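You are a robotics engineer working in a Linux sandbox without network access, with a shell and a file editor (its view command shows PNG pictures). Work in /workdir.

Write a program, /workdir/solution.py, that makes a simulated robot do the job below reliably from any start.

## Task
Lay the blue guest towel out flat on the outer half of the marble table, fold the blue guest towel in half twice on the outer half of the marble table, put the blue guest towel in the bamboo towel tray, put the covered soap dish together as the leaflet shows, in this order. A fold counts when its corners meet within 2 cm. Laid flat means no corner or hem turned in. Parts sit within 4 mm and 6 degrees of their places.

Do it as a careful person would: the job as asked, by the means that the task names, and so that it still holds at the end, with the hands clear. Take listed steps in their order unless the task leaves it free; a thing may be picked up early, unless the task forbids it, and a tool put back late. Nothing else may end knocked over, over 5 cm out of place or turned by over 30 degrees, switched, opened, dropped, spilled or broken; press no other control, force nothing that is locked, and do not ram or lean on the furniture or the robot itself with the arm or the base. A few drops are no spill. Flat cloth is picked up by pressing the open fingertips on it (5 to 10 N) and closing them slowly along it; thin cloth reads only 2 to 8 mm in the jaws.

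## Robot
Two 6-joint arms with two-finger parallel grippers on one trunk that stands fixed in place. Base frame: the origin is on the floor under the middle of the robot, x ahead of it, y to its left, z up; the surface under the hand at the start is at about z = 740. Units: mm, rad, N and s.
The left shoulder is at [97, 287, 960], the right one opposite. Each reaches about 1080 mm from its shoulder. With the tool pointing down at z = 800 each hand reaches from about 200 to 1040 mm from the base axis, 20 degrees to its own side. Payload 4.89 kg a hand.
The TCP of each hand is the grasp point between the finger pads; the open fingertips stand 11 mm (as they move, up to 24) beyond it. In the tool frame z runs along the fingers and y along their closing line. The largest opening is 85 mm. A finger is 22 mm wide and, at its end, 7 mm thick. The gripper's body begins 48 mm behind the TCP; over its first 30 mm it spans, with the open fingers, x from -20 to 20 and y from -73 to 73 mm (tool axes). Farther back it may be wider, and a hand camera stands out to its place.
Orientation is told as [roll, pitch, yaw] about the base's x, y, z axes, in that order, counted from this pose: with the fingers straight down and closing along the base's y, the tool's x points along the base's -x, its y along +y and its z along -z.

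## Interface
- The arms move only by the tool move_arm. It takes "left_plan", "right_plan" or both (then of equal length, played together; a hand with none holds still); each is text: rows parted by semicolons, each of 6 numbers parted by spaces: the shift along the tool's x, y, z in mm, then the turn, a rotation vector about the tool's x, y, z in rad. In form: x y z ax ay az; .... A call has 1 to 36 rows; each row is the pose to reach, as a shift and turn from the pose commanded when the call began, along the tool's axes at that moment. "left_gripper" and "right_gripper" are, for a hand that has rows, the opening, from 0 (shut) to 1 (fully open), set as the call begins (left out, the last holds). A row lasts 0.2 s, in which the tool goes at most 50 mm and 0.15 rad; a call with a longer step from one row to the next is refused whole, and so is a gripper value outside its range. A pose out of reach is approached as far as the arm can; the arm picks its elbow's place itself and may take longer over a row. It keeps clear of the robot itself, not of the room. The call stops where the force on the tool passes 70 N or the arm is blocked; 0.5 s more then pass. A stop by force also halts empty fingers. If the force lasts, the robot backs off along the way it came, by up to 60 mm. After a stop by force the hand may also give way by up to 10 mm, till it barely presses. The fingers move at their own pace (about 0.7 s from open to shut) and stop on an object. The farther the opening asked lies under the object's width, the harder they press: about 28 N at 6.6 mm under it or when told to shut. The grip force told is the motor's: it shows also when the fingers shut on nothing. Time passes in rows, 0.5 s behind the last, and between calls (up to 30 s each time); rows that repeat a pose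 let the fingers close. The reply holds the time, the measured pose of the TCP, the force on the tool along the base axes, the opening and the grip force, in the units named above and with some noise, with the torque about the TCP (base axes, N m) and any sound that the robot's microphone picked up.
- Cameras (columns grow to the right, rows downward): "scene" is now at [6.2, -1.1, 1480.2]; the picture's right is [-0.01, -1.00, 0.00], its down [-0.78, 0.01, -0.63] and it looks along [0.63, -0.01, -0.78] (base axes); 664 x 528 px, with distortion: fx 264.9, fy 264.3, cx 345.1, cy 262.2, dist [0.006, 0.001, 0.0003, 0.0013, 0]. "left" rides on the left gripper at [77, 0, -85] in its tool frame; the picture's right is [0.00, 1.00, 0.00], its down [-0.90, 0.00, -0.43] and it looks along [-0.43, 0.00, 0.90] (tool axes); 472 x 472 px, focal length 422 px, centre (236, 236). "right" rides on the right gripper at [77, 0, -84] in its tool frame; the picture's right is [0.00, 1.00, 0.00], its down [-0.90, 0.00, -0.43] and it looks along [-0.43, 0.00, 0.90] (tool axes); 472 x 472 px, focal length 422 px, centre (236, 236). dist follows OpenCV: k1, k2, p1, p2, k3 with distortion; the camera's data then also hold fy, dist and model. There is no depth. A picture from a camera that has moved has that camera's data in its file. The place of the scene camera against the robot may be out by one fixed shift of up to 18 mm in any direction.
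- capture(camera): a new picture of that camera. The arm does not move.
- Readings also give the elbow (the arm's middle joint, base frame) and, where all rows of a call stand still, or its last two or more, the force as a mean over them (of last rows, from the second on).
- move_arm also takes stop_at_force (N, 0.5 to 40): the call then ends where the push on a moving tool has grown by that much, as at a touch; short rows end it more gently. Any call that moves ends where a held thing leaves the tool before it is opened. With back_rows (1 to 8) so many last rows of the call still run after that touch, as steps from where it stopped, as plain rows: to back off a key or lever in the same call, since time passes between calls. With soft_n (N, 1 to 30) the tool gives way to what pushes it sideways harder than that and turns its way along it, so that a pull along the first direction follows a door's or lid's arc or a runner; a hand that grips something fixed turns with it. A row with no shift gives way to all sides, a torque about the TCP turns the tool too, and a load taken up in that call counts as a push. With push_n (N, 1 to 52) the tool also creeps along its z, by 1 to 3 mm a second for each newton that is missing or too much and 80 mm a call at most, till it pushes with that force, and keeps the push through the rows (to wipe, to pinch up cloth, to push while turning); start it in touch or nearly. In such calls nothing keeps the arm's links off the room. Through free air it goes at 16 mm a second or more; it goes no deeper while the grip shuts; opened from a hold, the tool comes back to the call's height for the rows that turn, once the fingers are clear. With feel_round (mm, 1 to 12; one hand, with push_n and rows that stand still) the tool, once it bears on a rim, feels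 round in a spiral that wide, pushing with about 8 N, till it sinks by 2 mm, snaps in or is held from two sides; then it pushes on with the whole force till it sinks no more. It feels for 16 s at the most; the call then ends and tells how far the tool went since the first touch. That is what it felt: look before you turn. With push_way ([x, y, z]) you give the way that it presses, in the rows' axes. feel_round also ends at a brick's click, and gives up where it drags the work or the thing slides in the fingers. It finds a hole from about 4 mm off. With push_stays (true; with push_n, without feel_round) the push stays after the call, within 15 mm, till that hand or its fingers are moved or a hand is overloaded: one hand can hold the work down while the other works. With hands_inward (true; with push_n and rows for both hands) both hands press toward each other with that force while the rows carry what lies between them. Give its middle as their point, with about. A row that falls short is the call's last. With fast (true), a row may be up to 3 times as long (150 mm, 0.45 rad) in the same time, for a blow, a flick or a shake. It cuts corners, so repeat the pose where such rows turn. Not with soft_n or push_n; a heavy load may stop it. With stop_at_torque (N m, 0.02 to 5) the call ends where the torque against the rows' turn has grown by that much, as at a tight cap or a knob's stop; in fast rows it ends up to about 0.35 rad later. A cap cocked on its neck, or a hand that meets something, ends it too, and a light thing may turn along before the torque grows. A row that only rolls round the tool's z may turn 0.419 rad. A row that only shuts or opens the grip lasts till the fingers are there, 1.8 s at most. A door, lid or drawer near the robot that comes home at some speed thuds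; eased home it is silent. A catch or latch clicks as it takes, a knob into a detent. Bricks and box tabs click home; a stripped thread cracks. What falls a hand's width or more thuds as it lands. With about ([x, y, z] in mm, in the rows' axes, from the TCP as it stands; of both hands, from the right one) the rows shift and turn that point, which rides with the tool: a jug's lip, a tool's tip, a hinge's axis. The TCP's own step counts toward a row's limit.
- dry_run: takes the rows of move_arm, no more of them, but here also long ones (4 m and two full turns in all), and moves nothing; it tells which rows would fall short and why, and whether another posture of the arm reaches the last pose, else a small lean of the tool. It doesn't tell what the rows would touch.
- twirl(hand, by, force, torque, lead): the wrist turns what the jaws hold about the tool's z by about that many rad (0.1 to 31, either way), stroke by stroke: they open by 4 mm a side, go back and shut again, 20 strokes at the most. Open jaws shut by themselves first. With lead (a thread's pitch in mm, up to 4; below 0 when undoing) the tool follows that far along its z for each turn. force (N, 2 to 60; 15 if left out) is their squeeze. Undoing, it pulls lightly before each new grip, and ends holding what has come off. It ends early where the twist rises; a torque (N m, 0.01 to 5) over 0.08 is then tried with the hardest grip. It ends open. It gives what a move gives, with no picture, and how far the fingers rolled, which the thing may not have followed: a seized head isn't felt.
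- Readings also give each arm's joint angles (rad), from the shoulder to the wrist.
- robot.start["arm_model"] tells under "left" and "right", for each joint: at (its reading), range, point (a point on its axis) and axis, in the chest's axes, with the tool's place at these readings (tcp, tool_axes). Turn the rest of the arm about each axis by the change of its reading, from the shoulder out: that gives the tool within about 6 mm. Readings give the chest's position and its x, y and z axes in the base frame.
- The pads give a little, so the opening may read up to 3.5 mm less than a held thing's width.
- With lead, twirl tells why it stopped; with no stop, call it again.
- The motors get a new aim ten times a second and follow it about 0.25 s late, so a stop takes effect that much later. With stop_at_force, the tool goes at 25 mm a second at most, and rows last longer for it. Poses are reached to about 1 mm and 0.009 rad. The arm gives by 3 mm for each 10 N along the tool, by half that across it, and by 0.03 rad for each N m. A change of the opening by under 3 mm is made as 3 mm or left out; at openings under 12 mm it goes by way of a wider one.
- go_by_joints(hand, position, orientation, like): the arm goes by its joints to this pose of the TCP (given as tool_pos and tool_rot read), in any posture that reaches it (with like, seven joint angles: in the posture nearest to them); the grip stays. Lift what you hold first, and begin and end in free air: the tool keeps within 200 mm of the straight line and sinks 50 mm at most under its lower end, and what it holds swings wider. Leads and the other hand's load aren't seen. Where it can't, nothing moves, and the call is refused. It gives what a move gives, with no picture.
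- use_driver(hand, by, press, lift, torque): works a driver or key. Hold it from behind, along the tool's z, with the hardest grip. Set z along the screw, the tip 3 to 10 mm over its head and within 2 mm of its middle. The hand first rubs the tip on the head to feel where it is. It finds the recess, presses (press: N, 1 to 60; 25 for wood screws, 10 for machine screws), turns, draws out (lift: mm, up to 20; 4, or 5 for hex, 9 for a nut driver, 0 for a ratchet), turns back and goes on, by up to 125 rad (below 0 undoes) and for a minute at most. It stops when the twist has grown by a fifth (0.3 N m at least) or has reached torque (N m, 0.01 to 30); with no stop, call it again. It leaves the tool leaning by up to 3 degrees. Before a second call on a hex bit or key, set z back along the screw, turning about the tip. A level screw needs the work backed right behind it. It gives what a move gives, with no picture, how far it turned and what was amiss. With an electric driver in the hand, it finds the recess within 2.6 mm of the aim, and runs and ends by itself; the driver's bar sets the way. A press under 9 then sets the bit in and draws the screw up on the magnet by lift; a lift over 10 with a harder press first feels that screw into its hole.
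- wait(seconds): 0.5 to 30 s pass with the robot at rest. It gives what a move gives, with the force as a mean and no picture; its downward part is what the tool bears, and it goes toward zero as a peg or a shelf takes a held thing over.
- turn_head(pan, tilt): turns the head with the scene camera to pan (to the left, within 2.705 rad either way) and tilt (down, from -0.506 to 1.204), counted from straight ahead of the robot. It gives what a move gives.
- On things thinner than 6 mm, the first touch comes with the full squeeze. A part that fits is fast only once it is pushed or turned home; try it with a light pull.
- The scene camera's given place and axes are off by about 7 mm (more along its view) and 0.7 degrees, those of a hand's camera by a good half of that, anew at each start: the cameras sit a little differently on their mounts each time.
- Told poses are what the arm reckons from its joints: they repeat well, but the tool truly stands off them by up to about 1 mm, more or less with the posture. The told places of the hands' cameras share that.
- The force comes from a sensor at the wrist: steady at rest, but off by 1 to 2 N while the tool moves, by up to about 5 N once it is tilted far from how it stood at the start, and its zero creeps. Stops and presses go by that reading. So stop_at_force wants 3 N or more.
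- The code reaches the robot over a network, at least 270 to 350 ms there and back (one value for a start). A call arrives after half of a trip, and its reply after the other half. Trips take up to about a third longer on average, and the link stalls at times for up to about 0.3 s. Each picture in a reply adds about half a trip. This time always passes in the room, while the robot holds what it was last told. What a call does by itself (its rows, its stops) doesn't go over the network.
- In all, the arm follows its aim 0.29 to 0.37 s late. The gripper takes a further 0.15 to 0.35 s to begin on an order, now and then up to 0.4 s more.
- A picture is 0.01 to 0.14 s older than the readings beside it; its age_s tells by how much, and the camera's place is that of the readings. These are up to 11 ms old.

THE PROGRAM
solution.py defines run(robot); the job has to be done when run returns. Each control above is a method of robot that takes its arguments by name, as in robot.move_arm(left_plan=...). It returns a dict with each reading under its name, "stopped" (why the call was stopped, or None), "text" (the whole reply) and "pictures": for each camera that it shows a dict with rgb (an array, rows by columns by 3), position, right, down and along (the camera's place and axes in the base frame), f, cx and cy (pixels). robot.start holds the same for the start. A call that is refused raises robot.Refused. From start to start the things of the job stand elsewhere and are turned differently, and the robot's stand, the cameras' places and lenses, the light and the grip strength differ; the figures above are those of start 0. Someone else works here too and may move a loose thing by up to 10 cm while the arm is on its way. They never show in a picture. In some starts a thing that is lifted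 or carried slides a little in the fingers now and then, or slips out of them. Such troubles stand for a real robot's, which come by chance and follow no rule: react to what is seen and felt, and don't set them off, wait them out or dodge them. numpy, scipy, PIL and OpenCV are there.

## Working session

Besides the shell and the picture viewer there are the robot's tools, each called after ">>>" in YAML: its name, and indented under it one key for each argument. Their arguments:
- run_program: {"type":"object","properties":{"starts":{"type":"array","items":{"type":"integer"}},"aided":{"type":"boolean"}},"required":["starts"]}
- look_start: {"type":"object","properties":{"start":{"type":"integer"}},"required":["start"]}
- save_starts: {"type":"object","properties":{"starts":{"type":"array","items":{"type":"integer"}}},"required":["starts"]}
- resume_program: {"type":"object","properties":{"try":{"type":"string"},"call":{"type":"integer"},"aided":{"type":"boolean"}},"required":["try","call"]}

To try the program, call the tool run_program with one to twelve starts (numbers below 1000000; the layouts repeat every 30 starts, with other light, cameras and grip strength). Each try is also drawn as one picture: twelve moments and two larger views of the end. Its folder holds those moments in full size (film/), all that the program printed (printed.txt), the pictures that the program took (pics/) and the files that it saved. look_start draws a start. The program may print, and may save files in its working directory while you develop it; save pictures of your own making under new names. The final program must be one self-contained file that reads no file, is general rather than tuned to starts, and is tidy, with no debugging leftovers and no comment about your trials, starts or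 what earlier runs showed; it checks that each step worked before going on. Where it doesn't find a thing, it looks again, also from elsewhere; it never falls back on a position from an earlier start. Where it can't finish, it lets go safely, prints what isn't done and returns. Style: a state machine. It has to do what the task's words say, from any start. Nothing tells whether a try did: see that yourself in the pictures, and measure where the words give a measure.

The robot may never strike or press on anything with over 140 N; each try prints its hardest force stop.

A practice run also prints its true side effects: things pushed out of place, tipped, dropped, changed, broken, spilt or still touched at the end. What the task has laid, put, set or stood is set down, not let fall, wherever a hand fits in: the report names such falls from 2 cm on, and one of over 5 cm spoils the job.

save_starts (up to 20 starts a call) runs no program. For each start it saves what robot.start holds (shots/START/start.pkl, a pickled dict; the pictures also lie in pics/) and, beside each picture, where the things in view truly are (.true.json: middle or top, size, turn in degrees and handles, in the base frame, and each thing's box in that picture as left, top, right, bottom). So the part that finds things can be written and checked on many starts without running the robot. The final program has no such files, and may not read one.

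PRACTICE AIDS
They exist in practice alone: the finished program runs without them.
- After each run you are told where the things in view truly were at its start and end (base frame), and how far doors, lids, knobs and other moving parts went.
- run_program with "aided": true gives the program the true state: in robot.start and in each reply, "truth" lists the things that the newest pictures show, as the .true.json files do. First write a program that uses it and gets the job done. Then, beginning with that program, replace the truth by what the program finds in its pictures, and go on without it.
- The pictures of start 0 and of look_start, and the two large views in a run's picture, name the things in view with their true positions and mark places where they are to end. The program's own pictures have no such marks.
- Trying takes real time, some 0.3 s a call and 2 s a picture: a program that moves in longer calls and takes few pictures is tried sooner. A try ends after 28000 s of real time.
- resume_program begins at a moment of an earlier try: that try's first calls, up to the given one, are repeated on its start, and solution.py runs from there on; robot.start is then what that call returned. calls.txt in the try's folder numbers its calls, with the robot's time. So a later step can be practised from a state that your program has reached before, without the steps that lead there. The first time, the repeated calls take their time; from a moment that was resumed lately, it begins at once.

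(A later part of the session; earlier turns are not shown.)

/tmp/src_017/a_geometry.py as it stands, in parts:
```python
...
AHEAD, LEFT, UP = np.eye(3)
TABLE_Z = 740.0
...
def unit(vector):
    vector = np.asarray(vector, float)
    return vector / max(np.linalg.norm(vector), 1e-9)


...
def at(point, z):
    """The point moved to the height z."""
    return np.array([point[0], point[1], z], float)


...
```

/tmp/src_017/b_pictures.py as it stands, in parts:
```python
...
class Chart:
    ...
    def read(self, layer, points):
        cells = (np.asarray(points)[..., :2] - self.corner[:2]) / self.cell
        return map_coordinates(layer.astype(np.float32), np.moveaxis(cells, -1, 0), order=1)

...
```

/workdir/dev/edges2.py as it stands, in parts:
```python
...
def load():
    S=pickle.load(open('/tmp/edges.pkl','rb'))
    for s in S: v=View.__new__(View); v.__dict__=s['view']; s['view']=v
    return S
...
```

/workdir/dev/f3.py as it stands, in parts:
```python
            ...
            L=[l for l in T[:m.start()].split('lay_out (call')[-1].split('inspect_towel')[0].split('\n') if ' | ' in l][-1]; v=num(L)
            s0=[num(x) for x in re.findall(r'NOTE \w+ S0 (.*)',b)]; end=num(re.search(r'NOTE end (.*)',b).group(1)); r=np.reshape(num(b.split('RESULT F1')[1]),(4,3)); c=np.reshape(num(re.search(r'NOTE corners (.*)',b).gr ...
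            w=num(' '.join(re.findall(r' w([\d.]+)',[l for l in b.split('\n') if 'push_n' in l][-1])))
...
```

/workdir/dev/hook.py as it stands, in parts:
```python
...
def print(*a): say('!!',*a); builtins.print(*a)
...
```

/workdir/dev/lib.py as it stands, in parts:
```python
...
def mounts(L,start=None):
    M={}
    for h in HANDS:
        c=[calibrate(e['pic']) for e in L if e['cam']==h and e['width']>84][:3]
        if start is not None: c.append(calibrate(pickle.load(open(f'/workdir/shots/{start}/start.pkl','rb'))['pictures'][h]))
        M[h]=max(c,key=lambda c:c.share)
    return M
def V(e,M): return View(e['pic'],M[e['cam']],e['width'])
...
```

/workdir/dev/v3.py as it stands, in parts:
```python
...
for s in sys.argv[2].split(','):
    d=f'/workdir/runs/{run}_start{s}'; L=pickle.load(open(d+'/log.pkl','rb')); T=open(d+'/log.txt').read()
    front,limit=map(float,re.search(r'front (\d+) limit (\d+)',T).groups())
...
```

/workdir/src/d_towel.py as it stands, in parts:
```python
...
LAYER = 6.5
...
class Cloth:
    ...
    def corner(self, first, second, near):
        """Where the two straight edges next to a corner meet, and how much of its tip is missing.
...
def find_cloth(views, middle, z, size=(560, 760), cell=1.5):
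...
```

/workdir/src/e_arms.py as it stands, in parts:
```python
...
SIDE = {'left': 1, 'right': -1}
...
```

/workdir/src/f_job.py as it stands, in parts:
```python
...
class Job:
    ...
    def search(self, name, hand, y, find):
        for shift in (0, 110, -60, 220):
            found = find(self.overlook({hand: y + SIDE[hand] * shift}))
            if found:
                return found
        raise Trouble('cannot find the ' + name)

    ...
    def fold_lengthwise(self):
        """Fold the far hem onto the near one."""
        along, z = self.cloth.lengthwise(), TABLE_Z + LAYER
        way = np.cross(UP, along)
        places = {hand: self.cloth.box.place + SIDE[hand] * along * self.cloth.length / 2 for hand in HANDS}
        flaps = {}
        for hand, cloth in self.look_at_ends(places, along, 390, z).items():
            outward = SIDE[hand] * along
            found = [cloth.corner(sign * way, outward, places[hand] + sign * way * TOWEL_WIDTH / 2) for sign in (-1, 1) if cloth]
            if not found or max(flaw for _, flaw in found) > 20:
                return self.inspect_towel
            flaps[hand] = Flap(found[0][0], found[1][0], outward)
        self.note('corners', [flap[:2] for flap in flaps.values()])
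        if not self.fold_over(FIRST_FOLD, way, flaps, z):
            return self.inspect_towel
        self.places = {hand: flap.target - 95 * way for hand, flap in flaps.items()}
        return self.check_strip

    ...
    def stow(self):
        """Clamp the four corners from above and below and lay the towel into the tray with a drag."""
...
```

```bash
cd /workdir/dev; cat > f4.py <<'E'
# per first fold: true corner relative to the fingertips at S0, S1; base corner at S0,S1,end
import sys,re,glob,numpy as np
num=lambda s:[float(x) for x in re.findall(r'-?\d+\.?\d*',s)]
np.set_printoptions(precision=0,suppress=True,linewidth=200)
rows=[]
for run in sys.argv[1].split(','):
  for d in sorted(glob.glob(f'/workdir/runs/{run}_*')):
    T=open(d+'/log.txt').read()
    for j,m in enumerate(re.finditer(r'^fold_lengthwise(?:(?!^fold_lengthwise).)*?RESULT F1[^\n]*',T,re.S|re.M)):
        b=m.group(0)
        try:
            last=lambda txt: np.reshape(num(re.findall(r'towel (\[\[.*\]\])',txt)[-1]),(4,3))
            C=last(T[:m.start()]); mid=C.mean(0); E=last(b)
            end=np.reshape(num(re.search(r'NOTE end (.*)',b).group(1)),(2,3))
            for k,s in enumerate((1,-1)):
                i=int(np.argmax((C-mid)@(1,s,0))); q=int(np.argmax((C-mid)@(-1,s,0))); h=('left','right')[k]; o=[]
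                for S in('S0','S1'):
                    pre=b[:b.index(f'NOTE {h} {S}')]; L=[l for l in pre.split('\n') if ' | ' in l][-1]
                    tool=np.array(num(re.findall(r'[lr] (\[[^\]]*\])',L)[k])); K=last(pre); o+=[(K[i]-tool).astype(int),int(K[q][0]-C[q][0])]
                s0=num(re.search(f'NOTE {h} S0 (.*)',b).group(1)); n=int(L.split()[0])
                rows.append((h[0],int(end[k][0]-E[i][0]),int(s0[-2]),'%s %s b%3d | %s b%3d | endb%3d dx%4d  %s n%d'%(i,*o,E[q][0]-C[q][0],E[i][0]-E[q][0],d[-11:].split('/')[-1].replace('_start',':')+'.%d'%j,n)))
        except Exception as e: print(d,e)
for r in sorted(rows):
    if r[0] in sys.argv[2]: print(*r)
E
python3 f4.py 019,020 lr
```

```text
l 25 20 3 [-1 16 -5] b  9 | [ 0 16 -5] b  9 | endb  9 dx  -5  019:9.0 n46
l 25 23 3 [ 0 15 -5] b 13 | [ 0 16 -5] b 13 | endb 19 dx  -8  019:6.0 n46
l 26 25 3 [-2 15 -8] b 18 | [-1 15 -7] b 18 | endb 26 dx  -6  019:8.0 n48
l 37 29 3 [-1 17 -5] b  8 | [-1 18 -6] b  8 | endb  8 dx  -6  020:2.0 n47
l 38 46 1 [ -4  17 -23] b 18 | [ -3  17 -24] b 18 | endb 29 dx  -2  020:8.2 n256
l 39 33 3 [ 0 12 -1] b 15 | [ 0 13 -2] b 15 | endb 17 dx  -4  020:8.0 n48
l 41 48 3 [ -4  18 -22] b 17 | [ -2  18 -23] b 18 | endb 26 dx  -2  020:2.3 n355
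l 41 49 2 [ -3  21 -23] b  2 | [ -1  21 -23] b  2 | endb  9 dx   1  020:8.3 n341
l 42 37 3 [-1 16 -9] b 16 | [-1 16 -9] b 16 | endb 14 dx  -1  020:5.0 n46
l 42 40 3 [ 0  6 -2] b 13 | [ 0  5 -2] b 13 | endb 20 dx  -8  020:11.0 n46
l 42 46 3 [ 0 17 -2] b 21 | [ 0 17 -2] b 21 | endb 23 dx   3  019:11.0 n46
l 43 47 0 [ -4  17 -22] b 18 | [ -2  17 -22] b 18 | endb 22 dx  -2  019:6.1 n158
l 49 45 3 [0 8 2] b 17 | [0 7 3] b 18 | endb 13 dx   3  020:11.2 n302
l 50 32 3 [ -3  14 -25] b  7 | [ -2  14 -25] b  7 | endb -1 dx  -8  019:2.0 n47
l 53 49 2 [ -3  21 -24] b 22 | [ -2  21 -24] b 22 | endb 23 dx  -7  020:8.1 n141
l 53 49 3 [0 7 1] b 22 | [0 7 1] b 22 | endb 30 dx -10  020:6.0 n62
l 55 40 0 [ -3  19 -24] b  2 | [ -1  19 -24] b  2 | endb -1 dx -24  020:5.1 n149
l 55 46 0 [ -4  17 -24] b 10 | [ -3  17 -24] b 10 | endb  7 dx  -6  019:11.1 n249
l 61 50 3 [ -4  16 -24] b 18 | [ -3  15 -24] b 18 | endb 13 dx  -5  019:5.0 n98
l 64 43 0 [ -4  16 -22] b 21 | [ -1  16 -23] b 21 | endb  7 dx -11  020:2.2 n271
l 64 55 3 [  0  19 -12] b 15 | [  0  20 -12] b 15 | endb 13 dx  -9  020:9.0 n46
l 67 46 0 [ -4  16 -27] b 20 | [ -3  16 -26] b 20 | endb 13 dx -16  020:11.1 n199
l 67 48 0 [ -5  13 -23] b 13 | [ -3  13 -23] b 13 | endb  8 dx -14  020:6.1 n269
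l 67 49 2 [ -4  19 -25] b 21 | [ -2  19 -26] b 21 | endb 10 dx  -7  020:5.2 n307
l 72 49 3 [ -3  10 -18] b 16 | [ -2  10 -18] b 16 | endb  3 dx  -6  020:2.1 n151
r 30 42 3 [ -4 -13 -23] b 14 | [ -2 -13 -22] b 14 | endb 17 dx  11  019:6.1 n158
r 33 29 3 [ -3 -17 -21] b 16 | [ -3 -17 -21] b 15 | endb  9 dx   2  020:11.1 n199
r 35 32 3 [ -4 -18 -20] b 16 | [ -3 -19 -20] b 15 | endb 10 dx   1  020:5.1 n149
r 35 41 1 [ -4 -12 -23] b 15 | [ -2 -11 -23] b 14 | endb 15 dx   5  020:8.1 n141
r 35 48 3 [ -3 -12 -20] b 12 | [ -2 -12 -20] b 12 | endb  2 dx  23  019:11.1 n249
r 36 31 0 [ 0 -3  1] b 14 | [ 0 -3  1] b 14 | endb 11 dx  -1  020:11.2 n302
r 37 30 2 [ 0 -5  0] b 15 | [ 0 -5  0] b 15 | endb  9 dx   0  020:8.2 n256
r 37 33 1 [ -4 -17 -20] b 17 | [ -2 -17 -20] b 17 | endb 11 dx   1  020:5.2 n307
r 37 33 3 [0 0 4] b 21 | [1 0 4] b 21 | endb 17 dx   2  020:6.1 n269
r 38 32 0 [ 0 -7 -2] b 18 | [-1 -7 -1] b 18 | endb 12 dx   1  020:2.1 n151
r 38 34 3 [ 0 -2  5] b 10 | [ 0 -1  5] b 10 | endb  6 dx  -2  020:2.2 n271
r 39 34 0 [ -4 -17 -23] b 16 | [ -3 -18 -23] b 16 | endb  9 dx   3  020:2.3 n355
r 39 37 0 [ -2 -18 -22] b 19 | [ -1 -18 -23] b 19 | endb 17 dx   2  019:5.0 n98
r 39 50 1 [ -4  -9 -23] b 15 | [ -2 -10 -23] b 15 | endb 13 dx  12  020:8.3 n341
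r 40 31 0 [ -3 -16 -23] b 18 | [ -2 -16 -24] b 18 | endb 11 dx  -1  019:8.0 n48
r 40 31 0 [ -4 -15 -24] b 18 | [ -2 -15 -24] b 18 | endb 10 dx  -5  020:6.0 n62
r 40 31 0 [ -5 -16 -24] b 19 | [ -4 -16 -24] b 19 | endb 14 dx  -2  020:2.0 n47
r 41 33 0 [ -4 -15 -24] b 19 | [ -3 -15 -25] b 19 | endb 13 dx  -2  019:6.0 n46
r 41 33 0 [ -4 -20 -24] b 19 | [ -2 -19 -25] b 19 | endb 15 dx  -3  019:11.0 n46
r 41 33 0 [ -5 -18 -24] b 19 | [ -3 -17 -25] b 19 | endb 14 dx  -1  019:2.0 n47
r 41 41 0 [ -4 -17 -25] b 19 | [ -3 -18 -25] b 19 | endb 21 dx  -1  020:5.0 n46
r 42 34 0 [ -4 -17 -24] b 19 | [ -2 -17 -25] b 19 | endb 15 dx  -2  020:8.0 n48
r 42 36 0 [ -5 -18 -25] b 20 | [ -2 -19 -26] b 20 | endb 18 dx  -3  020:11.0 n46
r 42 41 0 [ -3 -19 -25] b 18 | [ -2 -19 -25] b 18 | endb 18 dx   0  019:9.0 n46
r 43 50 0 [ -3 -17 -24] b 19 | [ -2 -17 -24] b 19 | endb 21 dx   4  020:9.0 n46
```

```bash
cd /workdir/dev; cat > f5.py <<'E'
import sys,re,glob,numpy as np
num=lambda s:[float(x) for x in re.findall(r'-?\d+\.?\d*',s)]
for run in sys.argv[1].split(','):
  for d in sorted(glob.glob(f'/workdir/runs/{run}_*')):
    T=open(d+'/log.txt').read()
    for m in re.finditer(r'RESULT stow([^\n]*)\n *stack ([^\n]*)',T):
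        pre=T[:m.start()]
        g=lambda tag: np.reshape(num(pre.split('RESULT '+tag)[-1].split('\n')[0])[:9],(3,3))[:,:2].astype(int)
        try: a=g('F2'); s=g('slide_to_edge'); b=np.reshape(num(m.group(1))[:9],(3,3))[:,:2].astype(int)
        except Exception as e: continue
        lean=re.findall(r'NOTE lean ([\d.]+)',pre); w=re.findall(r'w([\d.]+)',pre.split('RESULT laid')[0 if 'RESULT laid' not in pre else -2])[-1]
        f=lambda A:' '.join('%3d %3d,'%tuple(r) for r in A)
        print('%-9s lean %s w%5s F2 %s slide %s d %s end %s sp %s %s'%(d.split('/')[-1].replace('_start',':'),lean[-1][:2] if lean else '--',w,f(a),f(s-a),f(b-s),f(b),m.group(1).split()[-1],m.group(2)[:11]))
E
python3 f5.py 015,016,017,019,020
```

```text
015:1     lean -- w 10.5 F2  -8  -8,  -9 -10,  -7   6, slide   0   0,  -2   0,  -3   0, d   4   4,   7   6,   8   6, end  -4  -4,  -4  -4,  -2  12, sp 16 228.0 150.2
015:12    lean -- w 10.1 F2  -6  -7,  -5  -9,  -2   6, slide  -1   0,  -2   0,  -5   1, d   5   5,   9   6,   7   6, end  -2  -2,   2  -3,   0  13, sp 16 227.6 149.4
015:13    lean -- w  9.9 F2  -9  -9, -10 -16,  -9  -1, slide   0   0,  -2   0,  -3   1, d   7   1,  12   3,   9   3, end  -2  -8,   0 -13,  -3   3, sp 16 230.9 149.6
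015:16    lean -- w  8.4 F2 -11  -6, -13  -9,  -8   9, slide   0   0,  -1   0,  -2   0, d   9   5,  11   7,   8   6, end  -2  -1,  -3  -2,  -2  15, sp 17 229.4 149.5
015:25    lean -- w 10.0 F2  -5  -7, -10 -21,  -9  -5, slide   0  -1,  -1   0,  -3   0, d   5   3,   9   4,   7   5, end   0  -5,  -2 -17,  -5   0, sp 17 235.0 151.7
015:4     lean -- w  9.1 F2 -10 -11,  -7 -14,  -7   2, slide   1  -1,   0  -1,  -2   0, d   5   2,   7   6,   5   4, end  -4 -10,   0  -9,  -4   6, sp 16 228.7 151.2
017:0     lean 48 w  9.7 F2  -1  -9,   1 -23,   0 -12, slide  -6   0,  -7   1, -10   0, d   6  -4,   5  -1,   3  -1, end  -1 -13,  -1 -23,  -7 -13, sp 23 235.0 151.3
017:10    lean 48 w  8.1 F2   1 -11,  -1 -32,   8 -25, slide  -2  -1,  -1  -1,  -7  -1, d   2   0,   0   8,   2   5, end   1 -12,  -2 -25,   3 -21, sp 25 236.9 151.1
017:20    lean 48 w 10.6 F2  -2 -10,  -5 -11,  -1   4, slide  -2   0,  -3   0,  -7   0, d   2  -1,   4  -2,   1   0, end  -2 -11,  -4 -13,  -7   4, sp 17 231.8 151.8
017:23    lean 65 w  7.5 F2   2 -16,   3 -43,   4 -31, slide -23   2, -23   2, -30   2, d  18  -3,  15   3,  14   4, end  -3 -17,  -5 -38, -12 -25, sp 38 231.1 158.1
017:24    lean 48 w 10.3 F2   3  -7,   7 -15,  -2  -4, slide  -6  -1,  -4   0,  -6  -1, d   6  -1,  11  -4,  12  -4, end   3  -9,  14 -19,   4  -9, sp 24 224.1 155.8
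017:25    lean 57 w  7.6 F2  -2 -16, -12 -36,  -3 -32, slide  -2   0,   1   0,  -7   1, d -23 -125, -28 -119, -27 -118, end -27 -141, -39 -155, -37 -149, sp 160 242.0 161.9
017:26    lean 48 w  8.4 F2  -7  -5, -11 -10,  -2   6, slide   0   0,  -1  -1,  -2   0, d   4  -3,   2   1,  -1  -2, end  -3  -8, -10 -10,  -5   4, sp 15 231.8 150.2
017:29    lean 43 w  7.1 F2  -1 -14,  -3 -42,   1 -19, slide  -4   0,  -3   2,  -8   0, d  -1   0, -10   0,  -8  -3, end  -6 -14, -16 -40, -15 -22, sp 43 243.5 152.1
017:4     lean 65 w 10.5 F2  -4 -10,  -1 -15,  -1   0, slide  -4  -1,  -7   0, -10  -1, d   8   3,  11   5,   9  10, end   0  -8,   3 -10,  -2   9, sp 20 230.4 149.2
019:11    lean 48 w 10.4 F2  -3  -8, -11  -1,  -8   8, slide  -1   0,  -1  -1,  -5  -1, d   1   0,   0   3,   0   4, end  -3  -8, -12   1, -13  11, sp 21 222.9 155.8
019:6     lean 48 w  9.6 F2  -3 -11,  -5  -7,   3   3, slide  -4   0,  -4   0, -11   1, d  -3  -7,  -6  -8, -10  -6, end -10 -18, -15 -15, -18  -2, sp 21 229.0 150.0
020:11    lean 48 w 10.7 F2  -4 -10,  -5  -4,   1   8, slide  -2   0,  -3   0,  -6   0, d   6  -3,  10  -8,   6  -6, end   0 -13,   2 -12,   1   2, sp 15 222.2 153.5
020:11    lean 48 w 11.5 F2  -1  -2,   2   1,   3  11, slide  -1   0,  -5  -2,  -8  -1, d   2 -13,  14 -12,  13 -12, end   0 -15,  11 -13,   8  -2, sp 17 228.9 153.4
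020:2     lean 48 w 10.8 F2   2  -9,   1  -2,   6   5, slide  -8  -1, -11  -1, -19  -1, d   8  -8,  12 -12,  19 -10, end   2 -18,   2 -15,   6  -6, sp 18 222.2 153.4
020:5     lean 48 w  9.6 F2   2 -13,   7 -10,   9  -2, slide  -2  -1,  -4  -1,  -7   0, d   2   2,   3  -2,   5 -10, end   2 -12,   6 -13,   7 -12, sp 14 218.2 151.6
020:6     lean 48 w 10.0 F2  -6  -9,  -8  -4,   3   5, slide  -7  -1,  -7  -1, -10  -1, d  13   2,  13  -1,  11   2, end   0  -8,  -2  -6,   4   6, sp 15 228.0 151.4
```

```bash
cd /workdir/dev; cat > f6.py <<'E'
import sys,re,glob,numpy as np
num=lambda s:[float(x) for x in re.findall(r'-?\d+\.?\d*',s)]
R=[]
for run in sys.argv[1].split(','):
  for d in sorted(glob.glob(f'/workdir/runs/{run}_*')):
    T=open(d+'/log.txt').read()
    for m in re.finditer(r'RESULT F2([^\n]*)',T):
        pre=T[:m.start()]
        try:
            li,ui,t,base=np.reshape(num(m.group(1))[:12],(4,3)); f1=np.reshape(num(pre.split('RESULT F1')[-1].split('\n')[0]),(4,3))
            L=num(re.findall(r'NOTE left strip (.*)',pre)[-1]); Q=num(re.findall(r'NOTE right strip (.*)',pre)[-1]); end=num(re.findall(r'NOTE end (.*)',pre)[-1]); S1=num(re.findall(r'NOTE \w+ S1 (.*)',pre)[-1])
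            st=num(re.search(r'stack (.*)',T[m.end():]).group(1))
        except Exception as e: continue
        aside=-4 if run>='019' else 0
        R.append((f1[0][0],f1[1][0],L[-1],Q[-1],L[0]-f1[2][0],Q[0]-f1[3][0],L[-2],li[0],ui[0]+aside,t[0]+aside,end[0]-base[0]+aside,base[0]-f1[3][0],st[1],d.split('/')[-1].replace('_start',':')))
R.sort()
print('F1L F1R  wL  wR  cL cR flaw| li ui t (aside 0) tip base | stackw')
for r in R: print('%4.0f %3.0f %5.1f %5.1f %3.0f %3.0f %3.0f | %3.0f %3.0f %3.0f %3.0f %3.0f | %.1f %s'%r)
A=np.array([r[:-1] for r in R]); y=(A[:,8]+A[:,9]-A[:,7])/2
for X in (np.c_[np.ones(len(A)),A[:,2]-A[:,3]],np.c_[np.ones(len(A)),A[:,2]-146,A[:,3]-146],np.c_[np.ones(len(A)),A[:,2]-146]):
    c=np.linalg.lstsq(X,y,rcond=None)[0]; print(c.round(2),y.std().round(1),(y-X@c).std().round(1))
E
python3 f6.py 017,019,020
```

```text
F1L F1R  wL  wR  cL cR flaw| li ui t (aside 0) tip base | stackw
 -24   1 151.3 143.2 -26   2  12 |   1   6  28  57  -5 | 164.4 020:5
 -16   2 149.0 142.6 -22  -2  12 |  -1  11  23  58  -3 | 164.0 020:11
 -14   2 149.1 142.1 -20   3  10 |   2   8  14  50  -5 | 157.8 020:6
 -11  -2 149.1 142.4 -16  -2  12 |  -2   6  15  54  -2 | 161.0 020:2
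 -10  -5 139.0 146.0  -6  -9  11 |  -6 -12  -1  51  -3 | 149.5 020:6
  -9   4 145.5 145.0  -9   3  17 |   3   2  10  55  -3 | 153.6 020:9
  -8  -3 142.1 143.8  -4  -4   7 |  -4  -9  -3  54  -3 | 154.4 020:11
  -8  -2 145.5 143.7  -7  -3  12 |  -3  -9  -1  50  -3 | 152.2 019:6
  -8  -1 146.0 143.4  -5  -2  12 |  -1  -3   3  54  -1 | 149.6 017:7
  -7  -4 147.1 142.3  -9  -4  12 |  -3   4   9  52  -1 | 151.5 017:18
  -7   1 149.6 141.9  -6   1  10 |   2   3   5  57  -1 | 153.7 020:5
  -7   5 145.2 142.3  -6   1   8 |   5   7   7  61  -4 | 160.0 020:8
  -6   1 148.5 143.0  -3  -1   8 |   2  -3   2  55  -1 | 150.1 020:2
  -5  -7 139.1 144.6  -2  -5   8 |  -7 -11  -2  51  -5 | 152.0 017:26
  -5  -1 145.5 142.0  -3  -3   6 |  -2 -12  -3  54  -6 | 157.2 017:25
  -5   0 147.0 143.0  -4  -1   8 |  -1  -7  -2  51  -6 | 149.2 019:9
  -5   2 141.9 142.2  -8   2  14 |   3   1   7  53  -7 | 152.8 019:5
  -5   2 148.0 143.0  -3   1   7 |   1  -1   8  58  -5 | 153.1 017:10
  -3  -1 144.5 144.5  -2  -3   4 |  -2  -5  -1  56  -3 | 150.2 017:20
  -3  -1 146.0 142.9  -1  -1   6 |  -1  -3   1  56  -4 | 154.0 017:29
  -2   0 146.0 144.0  -3   2   6 |   0  -2   2  56  -5 | 148.0 020:8
  -2   3 143.0 143.0  -3   1   7 |   3   1   0  58  -5 | 151.7 020:2
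  -2  11 143.1 143.0  -3   4   6 |  10   3   3  59  -4 | 155.6 019:6
  -1  -1 144.6 143.2  -2  -0   5 |  -3   0   3  57  -4 | 151.3 020:5
  -1  -1 144.9 143.1  -1   0   3 |  -1   1   0  54   0 | 153.2 017:0
   0  -3 143.6 144.4  -2  -5   6 |  -4  -1  -1  52  -2 | 149.6 017:4
   0   6 143.0 141.0   1   2   2 |   2   3   4  61  -3 | 154.4 017:23
   1  12 144.0 145.0   1   2   3 |   3   4   1  60  -2 | 157.4 020:8
   3  -3 144.3 145.6   3  -5   3 |  -3 -15 -12  51  -2 | 155.6 019:11
   3  -1 144.1 144.1   3  -0   3 |  -1  -2  -1  56  -2 | 154.9 020:11
   8   3 144.1 143.1   4   0   4 |   3   7  -2  57  -5 | 154.0 017:24
  90  59 140.0 144.0   3   3   2 |   3  84  67  55  -1 | 160.4 017:3
[ 3.78 -0.01] 14.0 14.0
[-1.01 -0.47 -1.65] 14.0 13.9
[ 3.61 -0.18] 14.0 14.0
```

```bash
cd /workdir/dev; cat > f7.py <<'E'
from lib import *
import re
num=lambda s:[float(x) for x in re.findall(r'-?\d+\.?\d*',s)]
R=[]
for run in sys.argv[1].split(','):
  for d in sorted(glob.glob(f'/workdir/runs/{run}_*')):
    T=open(d+'/log.txt').read(); LL=pickle.load(open(d+'/log.pkl','rb')); M=mounts(LL)
    for m in re.finditer(r'RESULT F2([^\n]*)',T):
        pre=T[:m.start()]
        try:
            li,ui,t,base=np.reshape(num(m.group(1))[:12],(4,3)); f1=np.reshape(num(pre.split('RESULT F1')[-1].split('\n')[0]),(4,3))
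            n=int(re.findall(r'fold_across \(call (\d+)',pre)[-1]); E=[e for e in LL if e['tag']=='check_strip' and e['n']<=n][-2:]
            c=np.reshape(num(re.findall(r'NOTE corners (.*)',pre)[-1]),(4,3)); along=unit(at(c[1]-c[3],0)); outward=np.cross(UP,along); D=[]
            for e,p in zip(E,(c[1],c[3])):
                cl=find_cloth([V(e,M)],p-95*outward,TABLE_Z+1.5*LAYER,(420,320),1.0); s=SIDE[e['cam']]
                end=cl.end(s*along); corner,flaw=cl.corner(outward,s*along,end.middle+outward*end.width/2)
                D.append((corner-end.middle)@outward+end.width/2)
        except Exception as e: print(d,e); continue
        aside=-4 if run>='019' else 0
        if abs(f1[0][0])<40: R.append((f1[0][0],f1[1][0],D[0],D[1],li[0],ui[0]+aside,t[0]+aside,d.split('/')[-1].replace('_start',':')))
R.sort()
A=np.array([r[:-1] for r in R]); y=(A[:,5]+A[:,6]-A[:,4])/2
for X in (np.c_[np.ones(len(A)),A[:,2]-146,A[:,3]-146],np.c_[np.ones(len(A)),A[:,2]-A[:,3]]):
    c=np.linalg.lstsq(X,y,rcond=None)[0]; print(c.round(2),y.std().round(1),(y-X@c).std().round(1))
for r,k in zip(R,X@c): print('%4.0f %3.0f D %5.1f %5.1f | %3.0f %3.0f %3.0f %s'%r,'-> %3.0f %3.0f'%(r[5]-k,r[6]-k))
E
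python3 f7.py 017,019,020
```

```text
[-0.73  0.74 -0.52] 6.1 3.6
[-1.34  0.68] 6.1 3.6
 -24   1 D 155.7 138.6 |   1   6  28 020:5 ->  -4  18
 -16   2 D 156.8 141.3 |  -1  11  23 020:11 ->   2  14
 -14   2 D 156.8 140.5 |   2   8  14 020:6 ->  -2   4
 -11  -2 D 156.9 143.3 |  -2   6  15 020:2 ->  -2   7
 -10  -5 D 141.5 150.4 |  -6 -12  -1 020:6 ->  -5   6
  -9   4 D 150.6 138.6 |   3   2  10 020:9 ->  -5   3
  -8  -3 D 140.1 144.0 |  -4  -9  -3 020:11 ->  -5   1
  -8  -2 D 148.5 145.1 |  -3  -9  -1 019:6 -> -10  -2
  -8  -1 D 149.3 144.1 |  -1  -3   3 017:7 ->  -5   1
  -7  -4 D 154.2 141.9 |  -3   4   9 017:18 ->  -3   2
  -7   1 D 152.2 141.2 |   2   3   5 020:5 ->  -3  -1
  -7   5 D 147.5 139.4 |   5   7   7 020:8 ->   3   3
  -6   1 D 150.1 142.3 |   2  -3   2 020:2 ->  -7  -2
  -5  -7 D 140.1 146.2 |  -7 -11  -2 017:26 ->  -5   4
  -5  -1 D 142.3 142.8 |  -2 -12  -3 017:25 -> -10  -1
  -5   0 D 148.3 142.0 |  -1  -7  -2 019:9 -> -10  -5
  -5   2 D 146.1 141.6 |   1  -1   8 017:10 ->  -3   6
  -5   2 D 153.0 140.5 |   3   1   7 019:5 ->  -6  -0
  -3  -1 D 141.9 144.9 |  -2  -5  -1 017:20 ->  -2   2
  -3  -1 D 144.5 144.5 |  -1  -3   1 017:29 ->  -2   2
  -2   0 D 142.2 142.3 |   0  -2   2 020:8 ->  -1   3
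  -2   3 D 142.9 143.0 |   3   1   0 020:2 ->   2   1
  -2  11 D 142.6 137.7 |  10   3   3 019:6 ->   1   1
  -1  -1 D 144.3 138.4 |  -1   1   0 017:0 ->  -2  -3
  -1  -1 D 144.8 138.7 |  -3   0   3 020:5 ->  -3   0
   0  -3 D 144.0 145.3 |  -4  -1  -1 017:4 ->   1   1
   0   6 D 140.4 137.9 |   2   3   4 017:23 ->   3   4
   1  12 D 139.3 140.1 |   3   4   1 020:8 ->   6   3
   3  -3 D 137.4 146.4 |  -3 -15 -12 019:11 ->  -8  -5
   3  -1 D 142.8 140.9 |  -1  -2  -1 020:11 ->  -2  -1
   8   3 D 139.3 144.0 |   3   7  -2 017:24 ->  12   3
```

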